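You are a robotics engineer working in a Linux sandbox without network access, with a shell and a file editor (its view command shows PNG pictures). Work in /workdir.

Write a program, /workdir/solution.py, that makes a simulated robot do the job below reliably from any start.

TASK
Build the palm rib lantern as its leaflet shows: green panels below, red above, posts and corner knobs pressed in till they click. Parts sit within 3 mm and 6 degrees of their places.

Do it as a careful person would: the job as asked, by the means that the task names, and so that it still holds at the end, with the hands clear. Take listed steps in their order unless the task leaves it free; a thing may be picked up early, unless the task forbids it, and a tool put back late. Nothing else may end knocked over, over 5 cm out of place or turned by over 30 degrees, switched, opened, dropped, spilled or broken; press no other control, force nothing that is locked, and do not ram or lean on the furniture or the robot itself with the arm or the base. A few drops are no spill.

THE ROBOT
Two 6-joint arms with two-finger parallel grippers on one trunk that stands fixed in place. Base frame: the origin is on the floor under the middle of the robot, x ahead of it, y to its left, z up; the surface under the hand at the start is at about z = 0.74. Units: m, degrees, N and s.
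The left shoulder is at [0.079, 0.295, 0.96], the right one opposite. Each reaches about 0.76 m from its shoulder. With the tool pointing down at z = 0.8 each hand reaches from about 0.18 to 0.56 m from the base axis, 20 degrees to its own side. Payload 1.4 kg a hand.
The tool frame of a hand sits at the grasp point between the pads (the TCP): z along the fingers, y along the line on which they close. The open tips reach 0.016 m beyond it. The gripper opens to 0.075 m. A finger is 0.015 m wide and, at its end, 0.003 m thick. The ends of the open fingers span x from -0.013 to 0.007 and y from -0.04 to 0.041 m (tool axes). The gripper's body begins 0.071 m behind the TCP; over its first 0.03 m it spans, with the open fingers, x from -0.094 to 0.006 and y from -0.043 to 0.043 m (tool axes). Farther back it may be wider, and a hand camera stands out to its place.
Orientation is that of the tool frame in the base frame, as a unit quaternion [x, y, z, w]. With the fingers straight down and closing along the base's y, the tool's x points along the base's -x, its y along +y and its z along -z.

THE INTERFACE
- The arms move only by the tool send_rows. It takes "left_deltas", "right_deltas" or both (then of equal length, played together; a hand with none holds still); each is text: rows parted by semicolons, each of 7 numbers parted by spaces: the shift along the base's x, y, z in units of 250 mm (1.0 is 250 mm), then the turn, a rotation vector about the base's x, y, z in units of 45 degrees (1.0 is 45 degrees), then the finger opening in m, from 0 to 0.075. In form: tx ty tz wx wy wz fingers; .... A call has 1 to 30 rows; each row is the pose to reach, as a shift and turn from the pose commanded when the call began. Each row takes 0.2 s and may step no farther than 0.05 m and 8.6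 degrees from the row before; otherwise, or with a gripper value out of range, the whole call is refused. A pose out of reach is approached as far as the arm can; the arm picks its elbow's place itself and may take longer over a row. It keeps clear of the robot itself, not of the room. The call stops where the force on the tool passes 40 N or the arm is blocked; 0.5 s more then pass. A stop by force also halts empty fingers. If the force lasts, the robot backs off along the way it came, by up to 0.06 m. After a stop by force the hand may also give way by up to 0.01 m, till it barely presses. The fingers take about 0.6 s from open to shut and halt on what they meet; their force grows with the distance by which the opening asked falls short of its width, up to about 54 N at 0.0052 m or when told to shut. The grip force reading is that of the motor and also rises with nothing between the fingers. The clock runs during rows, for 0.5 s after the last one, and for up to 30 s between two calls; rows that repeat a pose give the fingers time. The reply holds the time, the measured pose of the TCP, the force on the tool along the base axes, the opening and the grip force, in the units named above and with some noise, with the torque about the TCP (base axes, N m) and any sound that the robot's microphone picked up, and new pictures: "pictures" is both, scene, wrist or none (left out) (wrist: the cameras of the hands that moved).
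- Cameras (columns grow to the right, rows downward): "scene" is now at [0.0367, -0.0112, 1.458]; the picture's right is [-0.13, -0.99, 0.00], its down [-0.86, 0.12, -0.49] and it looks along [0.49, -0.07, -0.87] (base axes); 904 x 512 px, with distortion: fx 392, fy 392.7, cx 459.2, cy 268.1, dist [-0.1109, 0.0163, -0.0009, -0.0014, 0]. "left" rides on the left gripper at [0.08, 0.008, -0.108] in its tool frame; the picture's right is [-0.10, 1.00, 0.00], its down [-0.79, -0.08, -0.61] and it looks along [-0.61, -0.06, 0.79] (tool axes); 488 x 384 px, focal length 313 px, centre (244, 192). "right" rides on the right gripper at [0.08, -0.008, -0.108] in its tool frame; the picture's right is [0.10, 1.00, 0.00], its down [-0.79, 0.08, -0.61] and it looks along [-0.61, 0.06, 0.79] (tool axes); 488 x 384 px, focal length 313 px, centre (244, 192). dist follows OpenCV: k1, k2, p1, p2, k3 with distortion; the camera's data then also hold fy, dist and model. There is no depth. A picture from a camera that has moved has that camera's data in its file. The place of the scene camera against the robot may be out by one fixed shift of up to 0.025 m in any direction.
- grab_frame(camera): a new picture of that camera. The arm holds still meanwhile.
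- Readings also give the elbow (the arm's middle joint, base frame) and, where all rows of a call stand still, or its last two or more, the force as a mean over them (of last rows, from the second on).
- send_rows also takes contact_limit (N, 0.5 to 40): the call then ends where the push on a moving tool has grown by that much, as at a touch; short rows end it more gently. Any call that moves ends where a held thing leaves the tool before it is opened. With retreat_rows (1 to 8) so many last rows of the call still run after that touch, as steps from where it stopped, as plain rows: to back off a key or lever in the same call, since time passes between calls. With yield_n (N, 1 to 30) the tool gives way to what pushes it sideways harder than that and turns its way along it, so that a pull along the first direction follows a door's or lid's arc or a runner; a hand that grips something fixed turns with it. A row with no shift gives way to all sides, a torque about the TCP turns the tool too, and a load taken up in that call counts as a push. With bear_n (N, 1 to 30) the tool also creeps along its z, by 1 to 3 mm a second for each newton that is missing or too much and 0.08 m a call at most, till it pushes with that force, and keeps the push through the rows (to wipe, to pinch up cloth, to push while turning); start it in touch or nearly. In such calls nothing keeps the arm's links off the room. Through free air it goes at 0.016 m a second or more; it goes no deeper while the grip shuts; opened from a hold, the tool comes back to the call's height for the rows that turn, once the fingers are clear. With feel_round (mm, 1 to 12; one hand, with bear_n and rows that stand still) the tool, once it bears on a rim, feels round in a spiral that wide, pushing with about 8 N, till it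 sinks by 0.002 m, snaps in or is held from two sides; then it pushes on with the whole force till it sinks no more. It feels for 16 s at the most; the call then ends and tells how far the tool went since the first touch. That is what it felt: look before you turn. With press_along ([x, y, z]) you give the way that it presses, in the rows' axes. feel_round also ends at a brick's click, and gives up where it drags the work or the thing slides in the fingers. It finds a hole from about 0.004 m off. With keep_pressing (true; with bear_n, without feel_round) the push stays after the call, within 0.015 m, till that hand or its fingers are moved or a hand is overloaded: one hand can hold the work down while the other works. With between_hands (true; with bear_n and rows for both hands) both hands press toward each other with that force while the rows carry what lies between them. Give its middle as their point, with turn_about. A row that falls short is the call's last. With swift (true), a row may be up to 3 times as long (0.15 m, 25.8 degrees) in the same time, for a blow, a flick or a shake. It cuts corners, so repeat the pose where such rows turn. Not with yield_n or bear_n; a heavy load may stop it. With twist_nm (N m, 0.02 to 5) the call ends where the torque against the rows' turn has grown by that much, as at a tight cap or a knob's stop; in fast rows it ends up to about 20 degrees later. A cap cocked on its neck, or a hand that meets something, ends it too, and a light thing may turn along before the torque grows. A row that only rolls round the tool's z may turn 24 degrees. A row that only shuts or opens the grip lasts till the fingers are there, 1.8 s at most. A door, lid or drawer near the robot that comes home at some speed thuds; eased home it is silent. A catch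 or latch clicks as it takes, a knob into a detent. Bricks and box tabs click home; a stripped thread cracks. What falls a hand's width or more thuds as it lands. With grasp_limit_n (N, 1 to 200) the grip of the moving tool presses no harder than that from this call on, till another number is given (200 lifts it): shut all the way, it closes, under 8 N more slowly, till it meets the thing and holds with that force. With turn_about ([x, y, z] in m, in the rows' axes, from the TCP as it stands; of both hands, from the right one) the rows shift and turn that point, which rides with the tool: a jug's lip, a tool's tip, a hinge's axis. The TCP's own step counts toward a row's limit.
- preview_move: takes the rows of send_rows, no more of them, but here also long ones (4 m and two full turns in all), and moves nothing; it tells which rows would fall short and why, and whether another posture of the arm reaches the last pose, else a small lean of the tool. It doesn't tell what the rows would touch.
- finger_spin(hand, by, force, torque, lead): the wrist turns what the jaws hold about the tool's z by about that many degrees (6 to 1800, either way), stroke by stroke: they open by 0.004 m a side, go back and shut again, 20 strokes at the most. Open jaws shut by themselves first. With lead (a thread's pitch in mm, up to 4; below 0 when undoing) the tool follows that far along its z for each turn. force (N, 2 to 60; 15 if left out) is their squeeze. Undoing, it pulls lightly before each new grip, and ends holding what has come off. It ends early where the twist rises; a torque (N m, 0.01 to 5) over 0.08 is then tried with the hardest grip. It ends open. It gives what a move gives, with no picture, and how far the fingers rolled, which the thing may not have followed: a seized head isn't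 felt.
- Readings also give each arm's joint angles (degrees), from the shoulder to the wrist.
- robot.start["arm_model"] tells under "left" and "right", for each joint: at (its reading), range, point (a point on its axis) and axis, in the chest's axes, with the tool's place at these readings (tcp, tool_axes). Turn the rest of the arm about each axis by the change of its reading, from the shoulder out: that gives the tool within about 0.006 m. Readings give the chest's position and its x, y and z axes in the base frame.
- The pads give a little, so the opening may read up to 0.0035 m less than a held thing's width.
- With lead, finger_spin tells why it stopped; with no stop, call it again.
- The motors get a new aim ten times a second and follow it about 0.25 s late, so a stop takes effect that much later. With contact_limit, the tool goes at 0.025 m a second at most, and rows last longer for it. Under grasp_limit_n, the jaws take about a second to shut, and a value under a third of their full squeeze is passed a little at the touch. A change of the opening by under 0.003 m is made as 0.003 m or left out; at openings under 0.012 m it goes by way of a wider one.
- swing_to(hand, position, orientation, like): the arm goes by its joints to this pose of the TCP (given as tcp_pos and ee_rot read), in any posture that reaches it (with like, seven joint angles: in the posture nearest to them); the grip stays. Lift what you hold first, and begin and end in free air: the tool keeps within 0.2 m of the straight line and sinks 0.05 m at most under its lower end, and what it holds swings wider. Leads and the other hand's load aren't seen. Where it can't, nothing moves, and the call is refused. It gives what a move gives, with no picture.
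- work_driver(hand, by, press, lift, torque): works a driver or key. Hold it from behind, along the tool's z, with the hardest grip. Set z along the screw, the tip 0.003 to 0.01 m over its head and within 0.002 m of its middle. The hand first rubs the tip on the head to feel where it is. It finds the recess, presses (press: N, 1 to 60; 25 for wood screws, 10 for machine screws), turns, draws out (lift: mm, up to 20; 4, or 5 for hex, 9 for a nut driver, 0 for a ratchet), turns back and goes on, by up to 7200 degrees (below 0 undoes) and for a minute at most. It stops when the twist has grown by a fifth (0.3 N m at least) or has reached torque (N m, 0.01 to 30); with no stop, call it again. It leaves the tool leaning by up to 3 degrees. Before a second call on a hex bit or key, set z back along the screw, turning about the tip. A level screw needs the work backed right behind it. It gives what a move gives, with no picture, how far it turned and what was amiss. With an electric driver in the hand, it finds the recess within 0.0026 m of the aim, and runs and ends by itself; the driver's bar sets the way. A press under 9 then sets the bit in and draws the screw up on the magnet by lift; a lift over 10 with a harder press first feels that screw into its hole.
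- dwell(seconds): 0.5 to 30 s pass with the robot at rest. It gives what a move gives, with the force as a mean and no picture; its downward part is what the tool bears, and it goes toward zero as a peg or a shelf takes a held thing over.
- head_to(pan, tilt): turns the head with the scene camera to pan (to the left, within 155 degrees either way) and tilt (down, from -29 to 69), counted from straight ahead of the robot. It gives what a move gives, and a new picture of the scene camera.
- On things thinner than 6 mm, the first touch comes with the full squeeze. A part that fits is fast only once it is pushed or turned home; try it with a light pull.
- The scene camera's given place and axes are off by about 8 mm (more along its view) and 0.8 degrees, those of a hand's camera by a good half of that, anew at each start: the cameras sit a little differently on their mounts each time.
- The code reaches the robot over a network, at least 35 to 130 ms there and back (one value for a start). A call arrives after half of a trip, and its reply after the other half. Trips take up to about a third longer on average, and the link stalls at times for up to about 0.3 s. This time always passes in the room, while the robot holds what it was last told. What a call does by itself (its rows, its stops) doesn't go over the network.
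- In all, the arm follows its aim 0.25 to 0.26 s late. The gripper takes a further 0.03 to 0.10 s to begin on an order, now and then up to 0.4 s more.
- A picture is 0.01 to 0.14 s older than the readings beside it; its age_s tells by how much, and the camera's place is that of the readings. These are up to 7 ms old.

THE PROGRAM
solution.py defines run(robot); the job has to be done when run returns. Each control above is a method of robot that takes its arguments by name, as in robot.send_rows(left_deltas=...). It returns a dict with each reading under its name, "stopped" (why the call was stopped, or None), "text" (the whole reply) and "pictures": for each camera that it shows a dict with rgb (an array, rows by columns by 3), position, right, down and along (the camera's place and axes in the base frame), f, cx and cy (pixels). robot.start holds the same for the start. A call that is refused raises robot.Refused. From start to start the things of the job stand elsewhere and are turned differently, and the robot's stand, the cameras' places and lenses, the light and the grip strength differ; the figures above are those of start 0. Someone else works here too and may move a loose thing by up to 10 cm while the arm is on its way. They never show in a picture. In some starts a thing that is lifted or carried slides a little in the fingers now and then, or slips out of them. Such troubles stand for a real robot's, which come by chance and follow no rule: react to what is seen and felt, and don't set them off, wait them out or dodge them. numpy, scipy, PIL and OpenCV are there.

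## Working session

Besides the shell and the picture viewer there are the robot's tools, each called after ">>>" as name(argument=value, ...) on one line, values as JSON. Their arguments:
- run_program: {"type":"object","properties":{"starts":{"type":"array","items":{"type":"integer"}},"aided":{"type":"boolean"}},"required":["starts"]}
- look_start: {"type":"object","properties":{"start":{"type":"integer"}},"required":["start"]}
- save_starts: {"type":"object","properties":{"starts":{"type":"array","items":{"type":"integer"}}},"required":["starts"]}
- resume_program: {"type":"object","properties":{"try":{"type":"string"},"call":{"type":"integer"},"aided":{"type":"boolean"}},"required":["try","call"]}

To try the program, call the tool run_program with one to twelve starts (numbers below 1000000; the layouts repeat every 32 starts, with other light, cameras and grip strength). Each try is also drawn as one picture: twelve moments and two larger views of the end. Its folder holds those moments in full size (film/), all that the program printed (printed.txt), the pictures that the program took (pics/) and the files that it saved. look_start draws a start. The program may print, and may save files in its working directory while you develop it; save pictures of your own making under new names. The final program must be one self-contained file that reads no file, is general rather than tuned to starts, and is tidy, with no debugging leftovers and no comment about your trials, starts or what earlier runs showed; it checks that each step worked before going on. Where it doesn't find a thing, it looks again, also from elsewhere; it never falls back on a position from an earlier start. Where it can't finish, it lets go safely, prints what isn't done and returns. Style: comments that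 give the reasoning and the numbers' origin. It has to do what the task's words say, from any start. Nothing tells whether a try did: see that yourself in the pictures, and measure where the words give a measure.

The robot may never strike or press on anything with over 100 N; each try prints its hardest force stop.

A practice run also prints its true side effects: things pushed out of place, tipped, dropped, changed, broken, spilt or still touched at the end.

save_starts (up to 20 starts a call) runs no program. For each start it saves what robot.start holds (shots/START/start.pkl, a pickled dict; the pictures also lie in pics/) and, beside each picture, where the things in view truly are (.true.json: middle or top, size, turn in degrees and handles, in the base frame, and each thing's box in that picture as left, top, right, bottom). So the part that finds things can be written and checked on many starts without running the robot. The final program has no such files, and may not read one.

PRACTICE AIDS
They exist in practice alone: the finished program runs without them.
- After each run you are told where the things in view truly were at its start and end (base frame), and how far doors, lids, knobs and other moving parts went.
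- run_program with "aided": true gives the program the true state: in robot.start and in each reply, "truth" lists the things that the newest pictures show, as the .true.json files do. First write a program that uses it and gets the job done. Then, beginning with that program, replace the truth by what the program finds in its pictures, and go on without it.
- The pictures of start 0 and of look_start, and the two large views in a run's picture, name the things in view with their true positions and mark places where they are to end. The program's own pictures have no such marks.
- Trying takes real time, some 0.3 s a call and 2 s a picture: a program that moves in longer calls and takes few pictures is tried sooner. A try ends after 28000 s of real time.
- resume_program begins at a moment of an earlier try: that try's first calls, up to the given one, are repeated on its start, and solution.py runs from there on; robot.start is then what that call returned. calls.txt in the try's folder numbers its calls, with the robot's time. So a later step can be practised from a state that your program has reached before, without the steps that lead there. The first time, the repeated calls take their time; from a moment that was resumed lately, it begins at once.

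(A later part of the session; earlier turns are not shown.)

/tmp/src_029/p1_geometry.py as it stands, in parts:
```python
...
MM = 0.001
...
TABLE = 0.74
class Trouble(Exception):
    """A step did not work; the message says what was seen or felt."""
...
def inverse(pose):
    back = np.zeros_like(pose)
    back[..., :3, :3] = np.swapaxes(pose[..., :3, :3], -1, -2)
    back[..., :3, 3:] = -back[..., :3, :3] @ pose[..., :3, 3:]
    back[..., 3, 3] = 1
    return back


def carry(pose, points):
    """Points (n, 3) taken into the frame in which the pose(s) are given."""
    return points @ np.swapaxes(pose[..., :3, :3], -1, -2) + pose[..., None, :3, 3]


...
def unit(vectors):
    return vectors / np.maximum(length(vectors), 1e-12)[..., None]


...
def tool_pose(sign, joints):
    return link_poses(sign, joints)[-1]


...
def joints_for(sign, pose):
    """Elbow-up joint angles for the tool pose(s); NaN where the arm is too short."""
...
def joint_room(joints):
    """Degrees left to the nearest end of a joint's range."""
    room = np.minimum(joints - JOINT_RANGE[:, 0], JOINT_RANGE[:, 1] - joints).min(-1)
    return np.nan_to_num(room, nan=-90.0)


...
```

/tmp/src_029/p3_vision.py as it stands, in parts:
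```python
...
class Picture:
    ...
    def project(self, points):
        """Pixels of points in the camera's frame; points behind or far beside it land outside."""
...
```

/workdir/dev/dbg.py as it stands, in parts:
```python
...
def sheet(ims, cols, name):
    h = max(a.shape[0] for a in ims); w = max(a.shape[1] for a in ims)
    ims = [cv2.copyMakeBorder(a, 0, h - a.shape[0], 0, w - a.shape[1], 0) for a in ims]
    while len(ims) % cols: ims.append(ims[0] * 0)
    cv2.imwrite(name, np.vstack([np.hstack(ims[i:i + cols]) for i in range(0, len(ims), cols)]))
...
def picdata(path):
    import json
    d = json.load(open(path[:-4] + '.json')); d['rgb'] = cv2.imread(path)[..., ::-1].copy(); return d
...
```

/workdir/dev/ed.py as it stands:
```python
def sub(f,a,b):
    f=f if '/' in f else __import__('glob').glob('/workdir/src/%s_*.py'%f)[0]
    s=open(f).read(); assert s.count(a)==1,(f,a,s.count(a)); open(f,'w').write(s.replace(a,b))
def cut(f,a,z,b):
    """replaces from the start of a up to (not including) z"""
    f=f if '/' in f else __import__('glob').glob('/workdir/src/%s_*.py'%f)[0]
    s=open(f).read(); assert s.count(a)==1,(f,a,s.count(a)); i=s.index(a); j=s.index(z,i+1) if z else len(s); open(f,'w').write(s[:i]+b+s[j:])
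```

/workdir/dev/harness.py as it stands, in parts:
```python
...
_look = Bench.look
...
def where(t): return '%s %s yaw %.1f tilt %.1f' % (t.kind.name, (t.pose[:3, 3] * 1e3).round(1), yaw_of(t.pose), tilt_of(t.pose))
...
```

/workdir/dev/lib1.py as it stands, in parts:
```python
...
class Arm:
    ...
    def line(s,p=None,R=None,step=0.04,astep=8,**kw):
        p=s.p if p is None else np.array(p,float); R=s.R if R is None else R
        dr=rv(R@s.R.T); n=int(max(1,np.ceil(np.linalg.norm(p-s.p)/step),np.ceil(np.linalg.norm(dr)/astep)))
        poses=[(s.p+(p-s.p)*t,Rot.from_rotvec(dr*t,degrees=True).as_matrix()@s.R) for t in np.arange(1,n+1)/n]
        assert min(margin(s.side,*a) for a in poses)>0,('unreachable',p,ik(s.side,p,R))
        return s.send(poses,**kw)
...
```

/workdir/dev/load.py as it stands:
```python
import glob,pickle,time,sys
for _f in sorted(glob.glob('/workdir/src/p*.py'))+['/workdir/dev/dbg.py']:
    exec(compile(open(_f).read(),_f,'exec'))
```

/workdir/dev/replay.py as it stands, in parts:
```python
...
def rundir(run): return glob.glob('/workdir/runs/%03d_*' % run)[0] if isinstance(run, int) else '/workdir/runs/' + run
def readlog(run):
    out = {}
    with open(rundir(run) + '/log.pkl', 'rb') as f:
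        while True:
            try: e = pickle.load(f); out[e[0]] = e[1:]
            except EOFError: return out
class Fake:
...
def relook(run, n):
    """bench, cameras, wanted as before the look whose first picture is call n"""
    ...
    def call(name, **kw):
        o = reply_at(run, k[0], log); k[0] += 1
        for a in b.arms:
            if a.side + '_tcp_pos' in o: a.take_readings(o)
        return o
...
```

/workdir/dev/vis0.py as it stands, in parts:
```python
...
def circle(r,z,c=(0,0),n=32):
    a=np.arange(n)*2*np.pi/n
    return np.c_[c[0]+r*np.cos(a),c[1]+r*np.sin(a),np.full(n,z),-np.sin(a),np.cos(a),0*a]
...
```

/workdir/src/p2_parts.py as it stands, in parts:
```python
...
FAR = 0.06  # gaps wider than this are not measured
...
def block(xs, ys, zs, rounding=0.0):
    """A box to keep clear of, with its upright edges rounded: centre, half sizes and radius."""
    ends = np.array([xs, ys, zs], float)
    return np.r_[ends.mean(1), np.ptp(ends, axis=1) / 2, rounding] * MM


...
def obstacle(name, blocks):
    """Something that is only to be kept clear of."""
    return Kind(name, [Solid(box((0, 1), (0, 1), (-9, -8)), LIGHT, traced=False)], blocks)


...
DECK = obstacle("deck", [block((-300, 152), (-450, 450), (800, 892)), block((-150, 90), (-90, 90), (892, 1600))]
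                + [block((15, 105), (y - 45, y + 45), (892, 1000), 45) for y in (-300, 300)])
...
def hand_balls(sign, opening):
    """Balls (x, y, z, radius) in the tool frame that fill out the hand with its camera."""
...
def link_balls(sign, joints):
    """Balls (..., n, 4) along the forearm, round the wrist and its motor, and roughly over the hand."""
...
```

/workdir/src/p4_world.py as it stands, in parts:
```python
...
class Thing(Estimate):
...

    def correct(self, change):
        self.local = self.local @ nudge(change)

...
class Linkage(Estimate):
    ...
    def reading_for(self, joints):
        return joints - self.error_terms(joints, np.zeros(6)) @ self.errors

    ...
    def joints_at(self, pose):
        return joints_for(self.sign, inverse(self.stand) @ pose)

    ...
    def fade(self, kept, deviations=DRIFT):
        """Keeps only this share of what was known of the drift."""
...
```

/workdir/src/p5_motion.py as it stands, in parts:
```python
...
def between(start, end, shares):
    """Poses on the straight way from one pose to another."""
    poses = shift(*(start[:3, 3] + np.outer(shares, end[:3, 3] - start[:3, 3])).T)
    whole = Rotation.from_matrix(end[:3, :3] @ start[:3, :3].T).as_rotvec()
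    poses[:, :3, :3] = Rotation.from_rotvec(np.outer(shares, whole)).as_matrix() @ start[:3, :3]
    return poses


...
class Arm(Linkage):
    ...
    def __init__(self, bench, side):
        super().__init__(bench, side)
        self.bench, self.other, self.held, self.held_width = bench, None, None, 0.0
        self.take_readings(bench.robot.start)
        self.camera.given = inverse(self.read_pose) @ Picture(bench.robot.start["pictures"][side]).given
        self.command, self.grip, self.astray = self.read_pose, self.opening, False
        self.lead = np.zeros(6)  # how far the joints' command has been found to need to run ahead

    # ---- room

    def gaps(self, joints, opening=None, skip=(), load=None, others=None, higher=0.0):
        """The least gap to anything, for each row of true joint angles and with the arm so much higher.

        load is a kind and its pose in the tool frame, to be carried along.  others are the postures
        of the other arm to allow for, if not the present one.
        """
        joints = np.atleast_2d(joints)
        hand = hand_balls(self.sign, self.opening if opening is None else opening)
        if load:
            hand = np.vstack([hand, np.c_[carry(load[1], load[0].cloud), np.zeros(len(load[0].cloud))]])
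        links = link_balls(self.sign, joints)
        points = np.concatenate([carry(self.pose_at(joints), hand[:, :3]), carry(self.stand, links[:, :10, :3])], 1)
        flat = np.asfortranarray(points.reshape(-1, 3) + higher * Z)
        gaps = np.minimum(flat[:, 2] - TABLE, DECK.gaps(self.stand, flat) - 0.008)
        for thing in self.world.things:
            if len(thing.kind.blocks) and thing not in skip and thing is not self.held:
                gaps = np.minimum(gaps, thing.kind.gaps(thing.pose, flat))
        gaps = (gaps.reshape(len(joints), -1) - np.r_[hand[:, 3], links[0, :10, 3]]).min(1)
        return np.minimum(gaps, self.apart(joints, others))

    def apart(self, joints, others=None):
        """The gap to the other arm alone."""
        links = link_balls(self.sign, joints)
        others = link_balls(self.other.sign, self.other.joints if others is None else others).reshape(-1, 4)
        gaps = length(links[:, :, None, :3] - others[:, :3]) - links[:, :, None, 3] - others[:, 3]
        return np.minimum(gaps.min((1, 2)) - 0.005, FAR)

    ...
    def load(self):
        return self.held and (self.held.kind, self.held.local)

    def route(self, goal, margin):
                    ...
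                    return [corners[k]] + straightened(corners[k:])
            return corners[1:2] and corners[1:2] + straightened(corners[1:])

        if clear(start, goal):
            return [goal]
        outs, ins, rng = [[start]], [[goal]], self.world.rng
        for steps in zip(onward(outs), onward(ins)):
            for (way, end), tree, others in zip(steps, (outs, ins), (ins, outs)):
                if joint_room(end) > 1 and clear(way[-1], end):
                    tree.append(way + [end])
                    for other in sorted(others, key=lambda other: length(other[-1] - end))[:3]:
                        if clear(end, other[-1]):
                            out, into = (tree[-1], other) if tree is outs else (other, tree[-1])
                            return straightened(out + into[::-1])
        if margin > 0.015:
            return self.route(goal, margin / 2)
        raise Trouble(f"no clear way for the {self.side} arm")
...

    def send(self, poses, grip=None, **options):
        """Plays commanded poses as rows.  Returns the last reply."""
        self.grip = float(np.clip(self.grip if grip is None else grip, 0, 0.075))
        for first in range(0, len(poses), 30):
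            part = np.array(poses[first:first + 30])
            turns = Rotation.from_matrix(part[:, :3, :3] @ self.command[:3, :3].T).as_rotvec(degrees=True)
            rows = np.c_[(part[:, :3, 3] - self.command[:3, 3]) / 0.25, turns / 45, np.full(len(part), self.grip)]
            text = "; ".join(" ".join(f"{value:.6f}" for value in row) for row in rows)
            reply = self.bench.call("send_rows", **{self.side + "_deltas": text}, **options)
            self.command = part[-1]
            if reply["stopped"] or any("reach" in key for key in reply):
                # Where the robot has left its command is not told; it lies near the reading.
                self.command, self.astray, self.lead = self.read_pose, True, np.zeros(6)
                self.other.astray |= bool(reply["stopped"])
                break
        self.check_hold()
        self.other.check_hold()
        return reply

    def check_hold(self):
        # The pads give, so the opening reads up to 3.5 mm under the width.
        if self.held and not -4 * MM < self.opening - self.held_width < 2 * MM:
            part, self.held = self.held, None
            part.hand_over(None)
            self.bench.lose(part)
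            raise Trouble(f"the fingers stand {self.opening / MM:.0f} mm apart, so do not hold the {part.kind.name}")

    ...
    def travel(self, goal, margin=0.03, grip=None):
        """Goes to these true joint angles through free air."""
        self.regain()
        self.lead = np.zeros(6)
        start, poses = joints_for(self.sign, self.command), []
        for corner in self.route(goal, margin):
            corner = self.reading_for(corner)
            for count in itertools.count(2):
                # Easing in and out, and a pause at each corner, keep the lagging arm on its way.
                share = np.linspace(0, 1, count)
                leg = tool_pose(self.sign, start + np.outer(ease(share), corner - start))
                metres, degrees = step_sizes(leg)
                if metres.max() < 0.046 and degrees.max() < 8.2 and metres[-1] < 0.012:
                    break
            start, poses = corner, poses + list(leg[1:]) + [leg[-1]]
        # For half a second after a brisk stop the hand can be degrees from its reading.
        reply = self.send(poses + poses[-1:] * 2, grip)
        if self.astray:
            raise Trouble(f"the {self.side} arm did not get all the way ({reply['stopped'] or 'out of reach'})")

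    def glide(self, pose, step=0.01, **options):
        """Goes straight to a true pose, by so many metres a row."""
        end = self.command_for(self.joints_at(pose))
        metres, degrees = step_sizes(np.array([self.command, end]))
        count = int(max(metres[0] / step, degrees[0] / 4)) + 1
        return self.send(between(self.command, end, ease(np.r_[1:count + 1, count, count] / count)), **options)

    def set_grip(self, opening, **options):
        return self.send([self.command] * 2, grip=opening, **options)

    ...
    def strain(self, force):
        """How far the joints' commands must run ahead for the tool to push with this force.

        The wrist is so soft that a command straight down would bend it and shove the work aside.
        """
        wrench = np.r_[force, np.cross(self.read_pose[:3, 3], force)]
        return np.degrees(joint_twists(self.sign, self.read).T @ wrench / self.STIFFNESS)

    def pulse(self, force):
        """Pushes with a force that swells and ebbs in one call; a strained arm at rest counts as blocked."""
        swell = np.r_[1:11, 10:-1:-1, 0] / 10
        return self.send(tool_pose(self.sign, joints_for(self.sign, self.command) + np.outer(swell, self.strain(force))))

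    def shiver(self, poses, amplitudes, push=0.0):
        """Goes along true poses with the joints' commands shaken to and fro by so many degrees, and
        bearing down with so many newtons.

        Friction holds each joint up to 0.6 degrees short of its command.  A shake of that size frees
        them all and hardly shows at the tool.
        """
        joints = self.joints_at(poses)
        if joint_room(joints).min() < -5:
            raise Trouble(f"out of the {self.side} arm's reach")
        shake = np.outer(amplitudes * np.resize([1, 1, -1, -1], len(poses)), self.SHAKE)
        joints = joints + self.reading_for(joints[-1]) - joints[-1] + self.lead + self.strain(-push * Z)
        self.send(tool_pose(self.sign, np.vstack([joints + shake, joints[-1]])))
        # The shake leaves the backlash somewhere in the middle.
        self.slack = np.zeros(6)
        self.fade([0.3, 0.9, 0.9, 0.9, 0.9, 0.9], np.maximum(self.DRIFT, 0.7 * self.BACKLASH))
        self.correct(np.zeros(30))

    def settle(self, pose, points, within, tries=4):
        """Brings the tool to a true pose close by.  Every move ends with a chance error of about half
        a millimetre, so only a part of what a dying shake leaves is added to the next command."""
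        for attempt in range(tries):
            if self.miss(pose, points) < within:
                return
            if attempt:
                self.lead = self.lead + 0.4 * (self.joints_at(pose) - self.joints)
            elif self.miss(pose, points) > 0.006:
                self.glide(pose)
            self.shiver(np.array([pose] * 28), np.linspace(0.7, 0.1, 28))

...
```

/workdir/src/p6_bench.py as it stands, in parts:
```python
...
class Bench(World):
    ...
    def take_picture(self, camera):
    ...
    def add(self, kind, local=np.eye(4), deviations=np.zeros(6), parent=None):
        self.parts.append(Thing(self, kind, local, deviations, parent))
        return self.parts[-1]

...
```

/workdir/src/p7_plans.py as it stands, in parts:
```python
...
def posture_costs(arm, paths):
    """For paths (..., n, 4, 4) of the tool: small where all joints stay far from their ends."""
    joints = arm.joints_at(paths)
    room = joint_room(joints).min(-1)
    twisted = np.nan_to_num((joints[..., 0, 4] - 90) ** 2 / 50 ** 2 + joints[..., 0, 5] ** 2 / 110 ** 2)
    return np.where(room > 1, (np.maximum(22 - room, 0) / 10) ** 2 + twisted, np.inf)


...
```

```bash
cd /workdir; cp -r src /tmp/src_030; cat > /tmp/e.py <<'EOF'
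exec(open('/workdir/dev/ed.py').read())
import re,glob
sub('p4','''    def correct(self, change):
        self.errors = self.errors + change[:24]''','''    def as_read(self, joints):
        """Like reading_for(), but rough and for many postures at once."""
        return joints - self.joints + self.read

    def room(self, joints):
        """Degrees left to the nearest end of a joint's range, which holds for its reading."""
        return joint_room(self.as_read(joints))

    def correct(self, change):
        self.errors = self.errors + change[:24]''')
for f,who in (('p5','self'),('p6','arm'),('p7','arm'),('p8','arm'),('p9','arm')):
    p=glob.glob('/workdir/src/%s_*.py'%f)[0]; s=open(p).read(); open(p,'w').write(s.replace('joint_room(',who+'.room('))
cut('p5','        gaps = np.minimum(flat[:, 2] - TABLE, DECK','        for thing in self.world.things:','''        deck = DECK.gaps(self.stand, flat) - 8 * MM
        gaps = np.minimum(flat[:, 2] - TABLE, deck)
''')
sub('p5','''        return np.minimum(gaps, self.apart(joints, others))
''','''        close = deck.reshape(len(joints), -1)[:, :len(bare)].min(1) < FAR
        if close.any():
            # preview_move shows that the robot stops a hand which it reads as 17 mm from its deck.
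            bare = bare[bare[:, 0] < 0.01]  # it does not count the camera
            read = carry(tool_pose(self.sign, self.as_read(joints[close])), bare[:, :3]) + higher * Z
            read = DECK.gaps(np.eye(4), read.reshape(-1, 3)).reshape(close.sum(), -1) - bare[:, 3]
            gaps[close] = np.minimum(gaps[close], read.min(1) - 17 * MM)
        return np.minimum(gaps, self.apart(joints, others))
''')
sub('p5','''        hand = hand_balls(self.sign, self.opening if opening is None else opening)
        if load''','''        hand = bare = hand_balls(self.sign, self.opening if opening is None else opening)
        if load''')
sub('p5','''        self.lead = np.zeros(6)  # how far the joints' command has been found to need to run ahead
''','''        self.lead = np.zeros(6)  # how far the joints' command has been found to need to run ahead
        self.stops = []  # the tool's poses at which it has been stopped; later plans shun them
''')
cut('p5','    def send(self','    def check_hold','''    def send(self, poses, grip=None, pressing=False, **options):
        """Plays commanded poses as rows.  Only a hand that is pressing may be stopped on the way."""
        self.grip = float(np.clip(self.grip if grip is None else grip, 0, 0.075))
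        for first in range(0, len(poses), 30):
            part = np.array(poses[first:first + 30])
            turns = Rotation.from_matrix(part[:, :3, :3] @ self.command[:3, :3].T).as_rotvec(degrees=True)
            rows = np.c_[(part[:, :3, 3] - self.command[:3, 3]) / 0.25, turns / 45, np.full(len(part), self.grip)]
            text = "; ".join(" ".join(f"{value:.6f}" for value in row) for row in rows)
            reply = self.bench.call("send_rows", **{self.side + "_deltas": text}, **options)
            self.command = part[-1]
            stopped = reply["stopped"] or any("reach" in key for key in reply) and "out of reach"
            if stopped:
                # Where the robot has left its command is not told; it lies near the reading.
                self.command, self.astray, self.lead = self.read_pose, True, np.zeros(6)
                self.other.astray |= bool(reply["stopped"])
                break
        self.check_hold()
        self.other.check_hold()
        if stopped and not pressing:
            self.stops.append(self.pose)
            raise Trouble(f"the {self.side} arm did not get all the way ({stopped})")

''')
sub('p5','''        reply = self.send(poses + poses[-1:] * 2, grip)
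        if self.astray:
            raise Trouble(f"the {self.side} arm did not get all the way ({reply['stopped'] or 'out of reach'})")
''','''        self.send(poses + poses[-1:] * 2, grip)
''')
sub('p5','return self.send(between(','self.send(between(')
sub('p5','return self.send([self.command] * 2','self.send([self.command] * 2')
sub('p5','''        return self.send(tool_pose(self.sign, joints_for(self.sign, self.command) + np.outer(swell, self.strain(force))))''',
'''        joints = joints_for(self.sign, self.command) + np.outer(swell, self.strain(force))
        self.send(tool_pose(self.sign, joints), pressing=True)''')
sub('p5','self.lead = self.lead + 0.4 * (self.joints_at(pose) - self.joints)','self.lead = np.clip(self.lead + 0.4 * (self.joints_at(pose) - self.joints), -0.5, 0.5)')
sub('p5','self.fade([0.3, 0.9','self.fade([0.7, 0.9')
sub('p7','''    return np.where(room > 1, (np.maximum(22 - room, 0) / 10) ** 2 + twisted, np.inf)''','''    costs = np.where(room > 1, (np.maximum(22 - room, 0) / 10) ** 2 + twisted, np.inf)
    for stop in arm.stops:
        # The squared difference of two sets of axes is about twice the squared angle between them.
        unlike = (((paths - stop)[..., :3, :] / [0.4, 0.4, 0.4, 0.03]) ** 2).sum((-1, -2)).min(-1)
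        costs = costs + 5 * np.exp(-unlike / 2)
    return costs''')
EOF
python3 /tmp/e.py; cat > /tmp/t.py <<'EOF'
exec(open('/workdir/dev/replay.py').read())
import re
d=pickle.load(open('/workdir/dev/keepout.pkl','rb'))
print(len(d[0]),len(d[1]), d[1][:5] if not isinstance(d[1],str) else d[1])
EOF
python3 /tmp/t.py | cut -c1-600
```

```text
325 10078 [[[-0.67  0.68 -0.29  0.34]
  [ 0.71  0.7  -0.02  0.28]
  [ 0.19 -0.22 -0.96  0.85]
  [ 0.    0.    0.    1.  ]]

 [[-0.67  0.68 -0.29  0.33]
  [ 0.71  0.7  -0.02  0.28]
  [ 0.19 -0.22 -0.96  0.85]
  [ 0.    0.    0.    1.  ]]

 [[-0.67  0.68 -0.29  0.33]
  [ 0.71  0.7  -0.02  0.28]
  [ 0.19 -0.22 -0.96  0.85]
  [ 0.    0.    0.    1.  ]]

 [[-0.67  0.68 -0.29  0.32]
  [ 0.71  0.7  -0.02  0.28]
  [ 0.19 -0.22 -0.96  0.85]
  [ 0.    0.    0.    1.  ]]

 [[-0.67  0.68 -0.29  0.32]
  [ 0.71  0.7  -0.02  0.28]
  [ 0.19 -0.22 -0.96  0.84]
  [ 0.    0.    0.    1.  ]]]
```

```bash
cd /workdir; cat > /tmp/t.py <<'EOF'
exec(open('/workdir/dev/replay.py').read())
bl,fr=pickle.load(open('/workdir/dev/keepout.pkl','rb'))
hand=hand_balls(1,0.0668); bare=hand[hand[:,0]<0.01]
def g(P,h):
    return (DECK.gaps(np.eye(4),carry(P,h[:,:3]).reshape(-1,3)).reshape(len(P),-1)-h[:,3]).min(1)
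def tot(P):
    q=joints_for(1,P); L=link_balls(1,q)[:,:10]
    lk=(DECK.gaps(np.eye(4),L[...,:3].reshape(-1,3)).reshape(len(P),-1)-L[...,3]).min(1)
    return np.minimum(np.minimum(g(P,bare)-.017,g(P,hand)-.008),lk-.008)
a=tot(np.array(bl))*1e3; print('blocked',np.percentile(a,[5,25,50,75,90,95,99,100])); print((a>2.5).sum())
for P in np.array(bl)[a>2.5]: print((P[:3,3]*1e3).round(), P[:3,2], P[:3,0], tot(P[None])*1e3)
a=tot(np.array(fr)[::3])*1e3; print('free',np.percentile(a,[0,1,5,25,50]), (a<2.5).mean())
EOF
python3 /tmp/t.py | cut -c1-600
```

```text
blocked [-41.14 -17.    -6.47  -0.65   0.99   2.67  16.21  19.34]
17
[247. 390. 882.] [ 0.41  0.09 -0.91] [-0.58 -0.75 -0.33] [19.34]
[295. 120. 783.] [ 0.39  0.04 -0.92] [-0.86  0.39 -0.34] [6.11]
[258. 310. 855.] [ 0.26  0.2  -0.94] [-0.97  0.02 -0.26] [17.07]
[159. 310. 946.] [-0.2  -0.04 -0.98] [-0.74  0.66  0.13] [6.6]
[283. 519. 789.] [ 0.4   0.37 -0.83] [-0.54 -0.63 -0.55] [9.06]
[254. 516. 767.] [ 0.42  0.41 -0.81] [-0.2  -0.83 -0.52] [5.67]
[229. 263. 848.] [ 0.04 -0.27 -0.96] [-0.98  0.18 -0.09] [14.87]
[180. 206. 945.] [ 0.17 -0.47 -0.87] [-0.36 -0.85  0.39] [4.68]
[316.  22. 776.] [ 0.52 -0.24 -0.82] [-0.86 -0.16 -0.49] [10.16]
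[221. 194. 874.] [ 0.15 -0.24 -0.96] [-0.96  0.19 -0.2 ] [16.84]
[290. 424. 799.] [ 0.39  0.36 -0.85] [-0.66 -0.54 -0.53] [9.48]
[299. 323. 781.] [ 0.37  0.22 -0.9 ] [-0.91  0.26 -0.31] [6.18]
[305. 386. 782.] [ 0.38  0.29 -0.88] [-0.92  0.07 -0.38] [8.9]
[263. 218. 808.] [ 0.26 -0.52 -0.82] [-0.66  0.52 -0.54] [7.02]
[207. 291. 877.] [ 0.03  0.26 -0.97] [-0.99 -0.15 -0.07] [2.78]
[285.  66. 794.] [ 0.46 -0.22 -0.86] [-0.64  0.59 -0.49] [8.36]
[245. 318. 854.] [ 0.14  0.19 -0.97] [-0.99  0.   -0.14] [16.63]
free [-56.81 -39.04 -19.49   9.09  37.25] 0.18333333333333332
```

```bash
cd /workdir; cat >> /tmp/t.py <<'EOF'
bl=np.array(bl); fr=np.array(fr)
cam=np.array([[.08,.008,-.108]])
b=bl[g(bl,bare)>.021]; f=fr[g(fr,bare)>.017]
im=np.full((700,1400,3),255,np.uint8)
for S,col,r in ((f,(0,160,0),1),(b,(0,0,255),4)):
    for p in carry(S,cam)[:,0]:
        cv2.circle(im,(int(p[0]*2000),int((1.1-p[2])*2000)),r,col,-1)
        cv2.circle(im,(700+int(p[0]*2000),int(p[1]*1100)+50),r,col,-1) if p[2]<0.92 else None
cv2.rectangle(im,(0,int((1.1-.892)*2000)),(304,600),(0,0,0)); cv2.line(im,(1004,0),(1004,700),(0,0,0))
cv2.imwrite('/tmp/m.png',im)
print((carry(b,cam)[:,0]*1e3).round())
EOF
python3 /tmp/t.py | tail -32 | cut -c1-200
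```

```text
 [ 164.  -28.  867.]
 [ 126.  439.  867.]
 [ 146.  312.  920.]
 [ 190.  433.  834.]
 [ 150.  195.  865.]
 [ 187.  408.  811.]
 [ 148.  314.  943.]
 [  87.  345. 1003.]
 [ 123.  301. 1014.]
 [ 113.  239.  879.]
 [ 137.  318.  915.]
 [ 165.  187.  865.]
 [ 126.  190. 1067.]
 [ 191.   43.  823.]
 [ 130.  242.  960.]
 [ 129.  119.  864.]
 [ 190.  348.  849.]
 [ 187.  328.  856.]
 [ 179.  145.  861.]
 [ 190.  369.  849.]
 [ 118.  358.  913.]
 [ 188.  321.  852.]
 [ 119.   46.  865.]
 [ 125.  258.  978.]
 [ 189.  144.  848.]
 [ 156.  420.  866.]
 [ 143.  295.  915.]
 [ 143.  391.  866.]
 [ 167.  147.  863.]
 [ 150.  306.  949.]
 [ 119.  417.  864.]
 [ 176.  352.  860.]]
```

View /tmp/m.png

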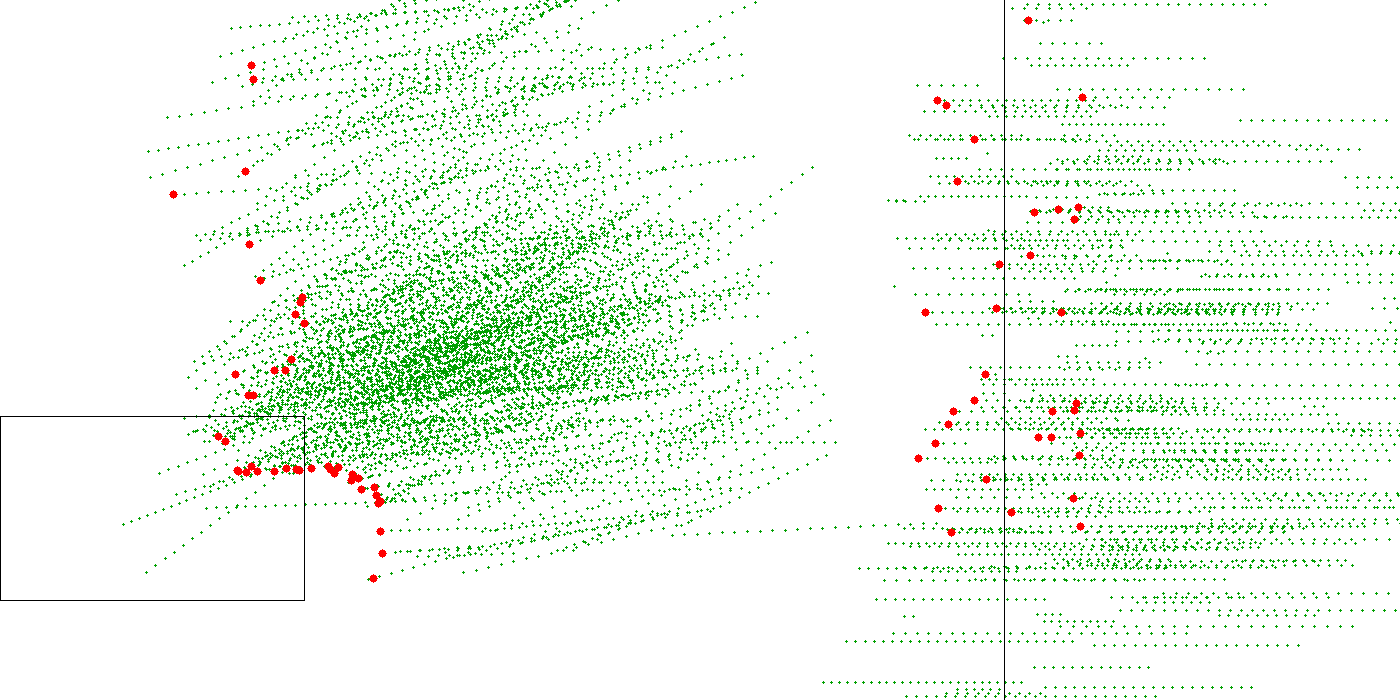

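```bash
cd /workdir; cat > /tmp/t.py <<'EOF'
exec(open('/workdir/dev/replay.py').read())
import json
c=[]
for f in glob.glob('/workdir/runs/030_*/pics/*_[lr]*.json'):
    d=json.load(open(f))
    if 'along' not in d: continue
    P=np.array(d['position']); a=np.array(d['along'])
    v=unit(np.array([0.152,P[1]+a[1]*.2,0.86])-P)
    c.append((v@a - 0.3*abs(a[2]),f))
c.sort(reverse=True); ims=[]; seen=set()
for s,f in c:
    if f.split('/')[3] in seen: continue
    seen.add(f.split('/')[3])
    pic=Picture(picdata(f[:-5]+'.png')); im=cv2.resize(pic.rgb.astype(np.uint8)[...,::-1],None,fx=1.5,fy=1.5)
    for z,col in ((.892,(0,0,255)),(.83,(0,255,0)),(.74,(255,0,255))):
        pts=np.c_[np.full(200,.152),np.linspace(-.45,.45,200),np.full(200,z)]
        for p in pic.project(carry(inverse(pic.given),pts)): cv2.circle(im,tuple((p*1.5).astype(int)),1,col,-1)
    ims.append(im[::-1,::-1].copy()); print(s,f,pic.given[:3,3])
    if len(ims)==4: break
sheet(ims,2,'/tmp/m.png')
EOF
python3 /tmp/t.py
```

```text
0.8764009717192343 /workdir/runs/030_start30/pics/175_right.json [ 0.28 -0.27  0.87]
0.8719941998101747 /workdir/runs/030_start22/pics/906_left.json [0.28 0.28 0.86]
0.8370168498908964 /workdir/runs/030_start21/pics/319_left.json [0.3  0.31 0.95]
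0.811575985951499 /workdir/runs/030_start19/pics/314_left.json [0.34 0.24 0.97]
```

View /tmp/m.png

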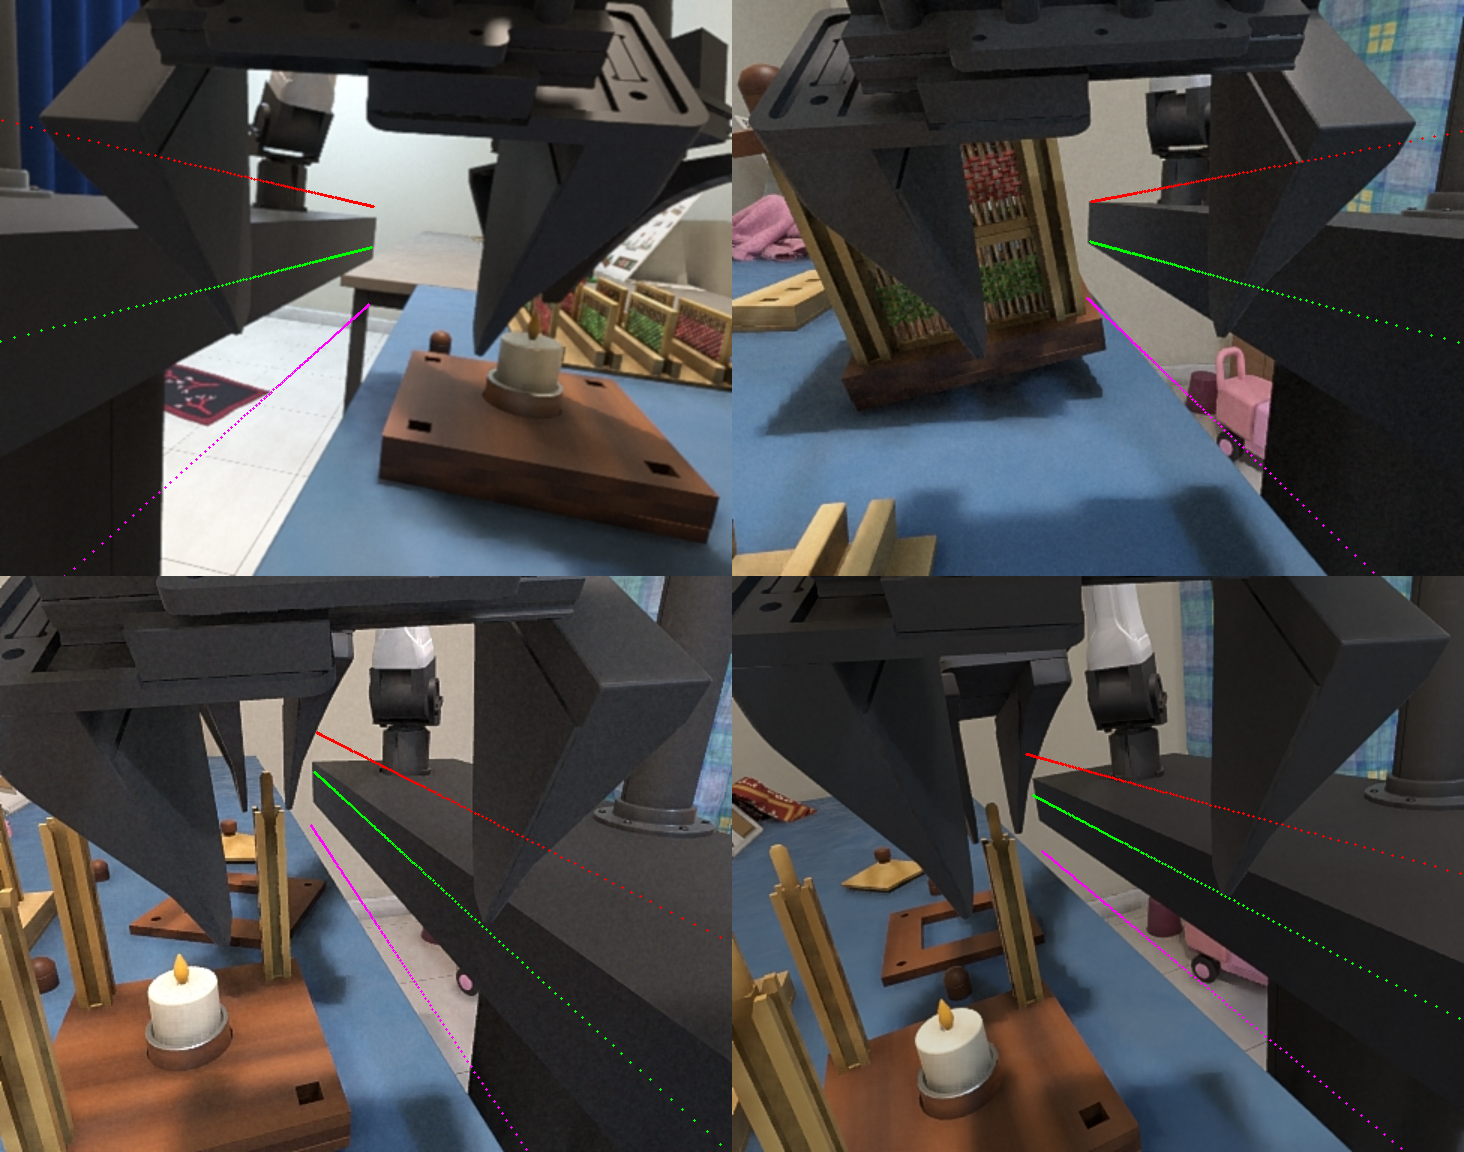

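```bash
cd /workdir; cat > /tmp/t.py <<'EOF'
exec(open('/workdir/dev/replay.py').read())
ims=[]
for run in ('030_start30','030_start22','030_start21','030_start19'):
    log=readlog(run); best=[]
    for f in glob.glob(rundir(run)+'/ck_*_look.pkl'):
        n=int(os.path.basename(f).split('_')[1])+1
        if n not in log or not log[n][2].get('pictures'): continue
        c,d=list(log[n][2]['pictures'].items())[0]
        if c=='scene': continue
        P=np.array(d['position']); a=np.array(d['along']); v=unit(np.array([0.152,P[1]+a[1]*.2,0.86])-P)
        best.append((v@a-0.3*abs(a[2]),n))
    n=max(best)[1]; b,cams,w=relook(run,n); pic=b.take_picture(cams[0]); cam=cams[0].pose
    im=cv2.resize(np.clip(pic.rgb*1.8,0,255).astype(np.uint8)[...,::-1],None,fx=1.5,fy=1.5)
    for z,col in ((.88,(0,0,255)),(.86,(0,255,0)),(.80,(255,0,255))):
        pts=np.c_[np.full(90,.152),np.linspace(-.45,.45,90),np.full(90,z)]
        for p in pic.project(carry(inverse(cam),pts)): cv2.circle(im,tuple((p*1.5).astype(int)),1,col,-1)
    ims.append(im[::-1,::-1].copy()); print(run,n,cam[:3,3])
sheet(ims,2,'/tmp/m.png')
EOF
python3 /tmp/t.py
```

```text
030_start30 574 [0.28 0.15 0.99]
030_start22 852 [0.28 0.29 0.87]
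030_start21 441 [0.28 0.16 1.05]
030_start19 588 [0.29 0.12 1.04]
```

View /tmp/m.png

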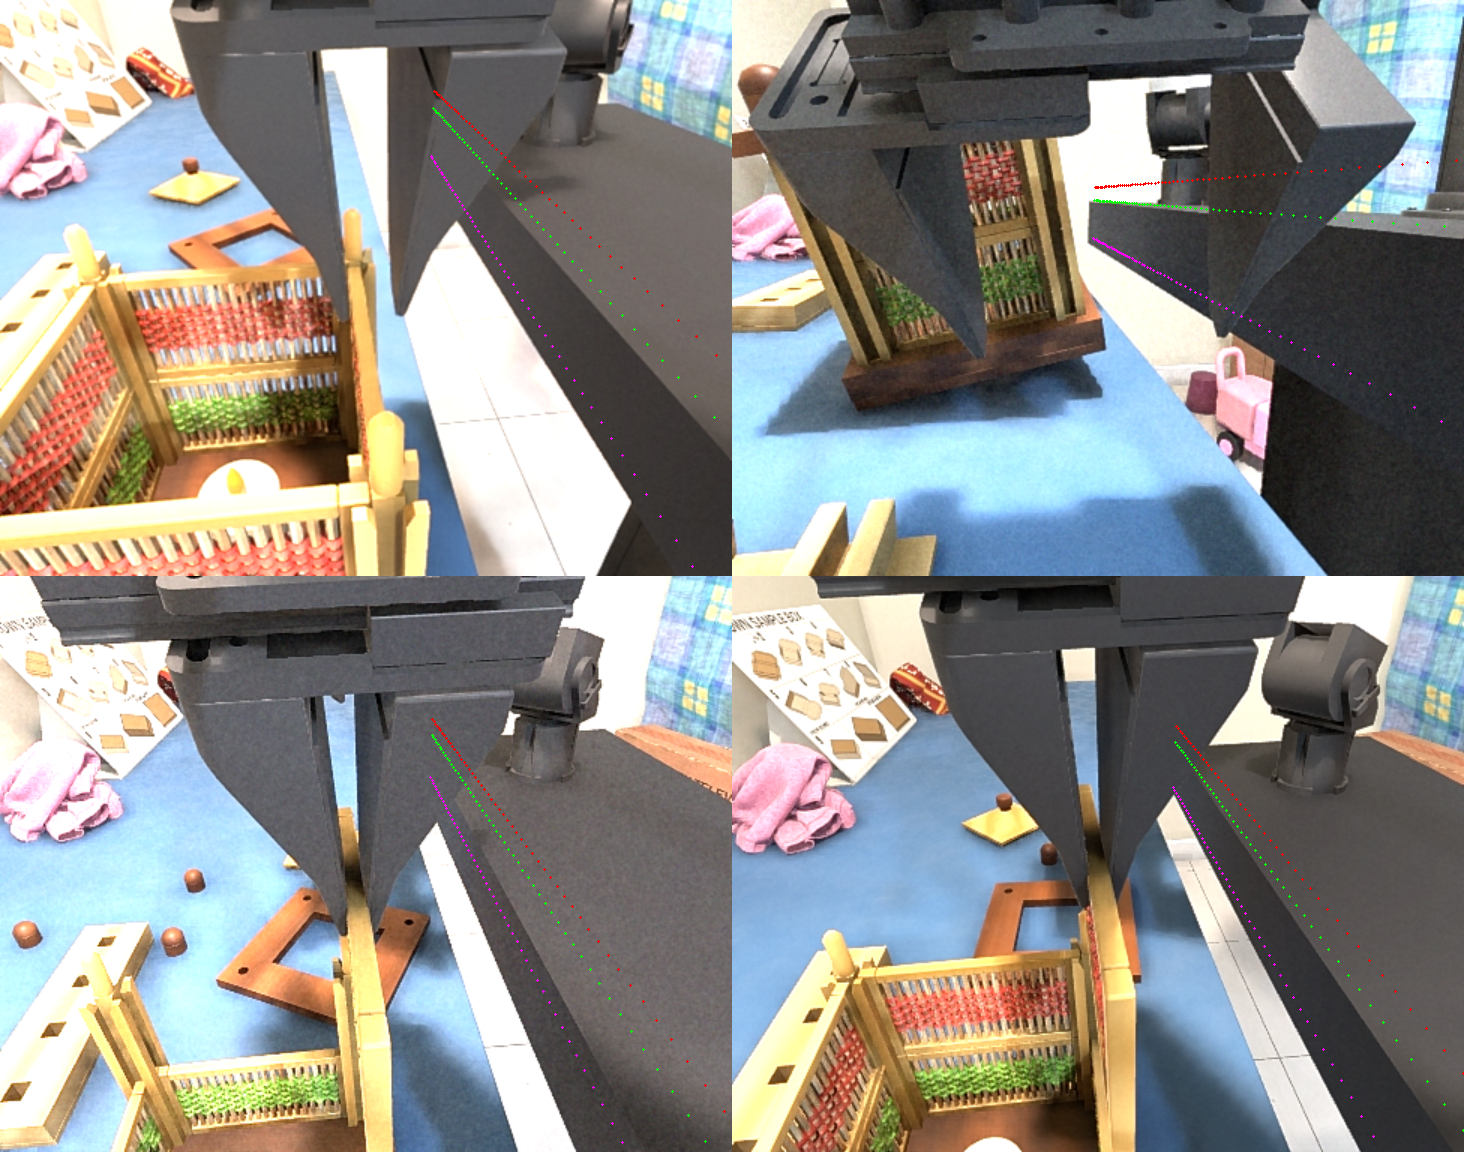

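```bash
cd /workdir; cat > /tmp/t.py <<'EOF'
exec(open('/workdir/dev/replay.py').read())
bl,fr=map(np.array,pickle.load(open('/workdir/dev/keepout.pkl','rb')))
hand=hand_balls(1,0.0668); bare=hand[hand[:,0]<0.01]
for top,front,rad in ((850,152,52),(850,155,55),(860,155,55),(870,155,55)):
    DECK = obstacle("deck", [block((-300, front), (-450, 450), (790, top)), block((-150, 90), (-90, 90), (top, 1600))]
                + [block((60-rad, 60+rad), (y - rad, y + rad), (top, 1010), rad) for y in (-300, 300)])
    def g(P,h):
        return (DECK.gaps(np.eye(4),carry(P,h[:,:3]).reshape(-1,3)).reshape(len(P),-1)-h[:,3]).min(1)
    def tot(P):
        q=joints_for(1,P); L=link_balls(1,q)[:,:10]
        lk=(DECK.gaps(np.eye(4),L[...,:3].reshape(-1,3)).reshape(len(P),-1)-L[...,3]).min(1)
        return np.minimum(g(P,hand)-.016,lk-.008)
    a=tot(bl)*1e3; f=tot(fr[::3])*1e3; print(top,front,rad,'blocked',np.percentile(a,[5,25,50,75,90,95,99,100]),(a>2.5).sum(),'free',np.percentile(f,[0,1,5,25,50]), (f<2.5).mean())
    if top==860:
        for P in bl[a>2.5]:
            G=DECK.gaps(np.eye(4),carry(P,hand[:,:3]))-hand[:,3]; k=G.argmin()
            print((P[:3,3]*1e3).round(), P[:3,2], P[:3,0], tot(P[None])*1e3, hand[k]*1e3, carry(P,hand[k:k+1,:3])*1e3)
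EOF
python3 /tmp/t.py | cut -c1-200
```

```text
850 152 52 blocked [-21.51  -8.17  -1.09   1.37   2.29   2.89   4.26   7.18] 27 free [-56.8  -19.78  -5.33  17.32  43.29] 0.10476190476190476
850 155 55 blocked [-21.54 -10.8   -3.91  -1.47  -0.6    0.17   1.53   4.18] 2 free [-56.8  -20.34  -6.82  15.33  40.72] 0.125
860 155 55 blocked [-29.84 -14.2   -5.4   -2.73  -1.2   -0.83   0.38   4.18] 2 free [-56.8  -25.6  -10.87  12.6   38.65] 0.1494047619047619
[247. 390. 882.] [ 0.41  0.09 -0.91] [-0.58 -0.75 -0.33] [2.93] [  80.    8. -108.   21.] [[151.15 326.51 951.46]]
[169. 195. 921.] [ 0.05 -0.25 -0.97] [-0.36 -0.91  0.21] [4.18] [ -44.   52. -100.    0.] [[ 131.62  277.14 1001.11]]
870 155 55 blocked [-36.05 -15.78  -7.22  -3.09  -1.42  -0.94   0.17   4.18] 2 free [-56.8  -33.41 -15.24   9.48  36.79] 0.17767857142857144
```

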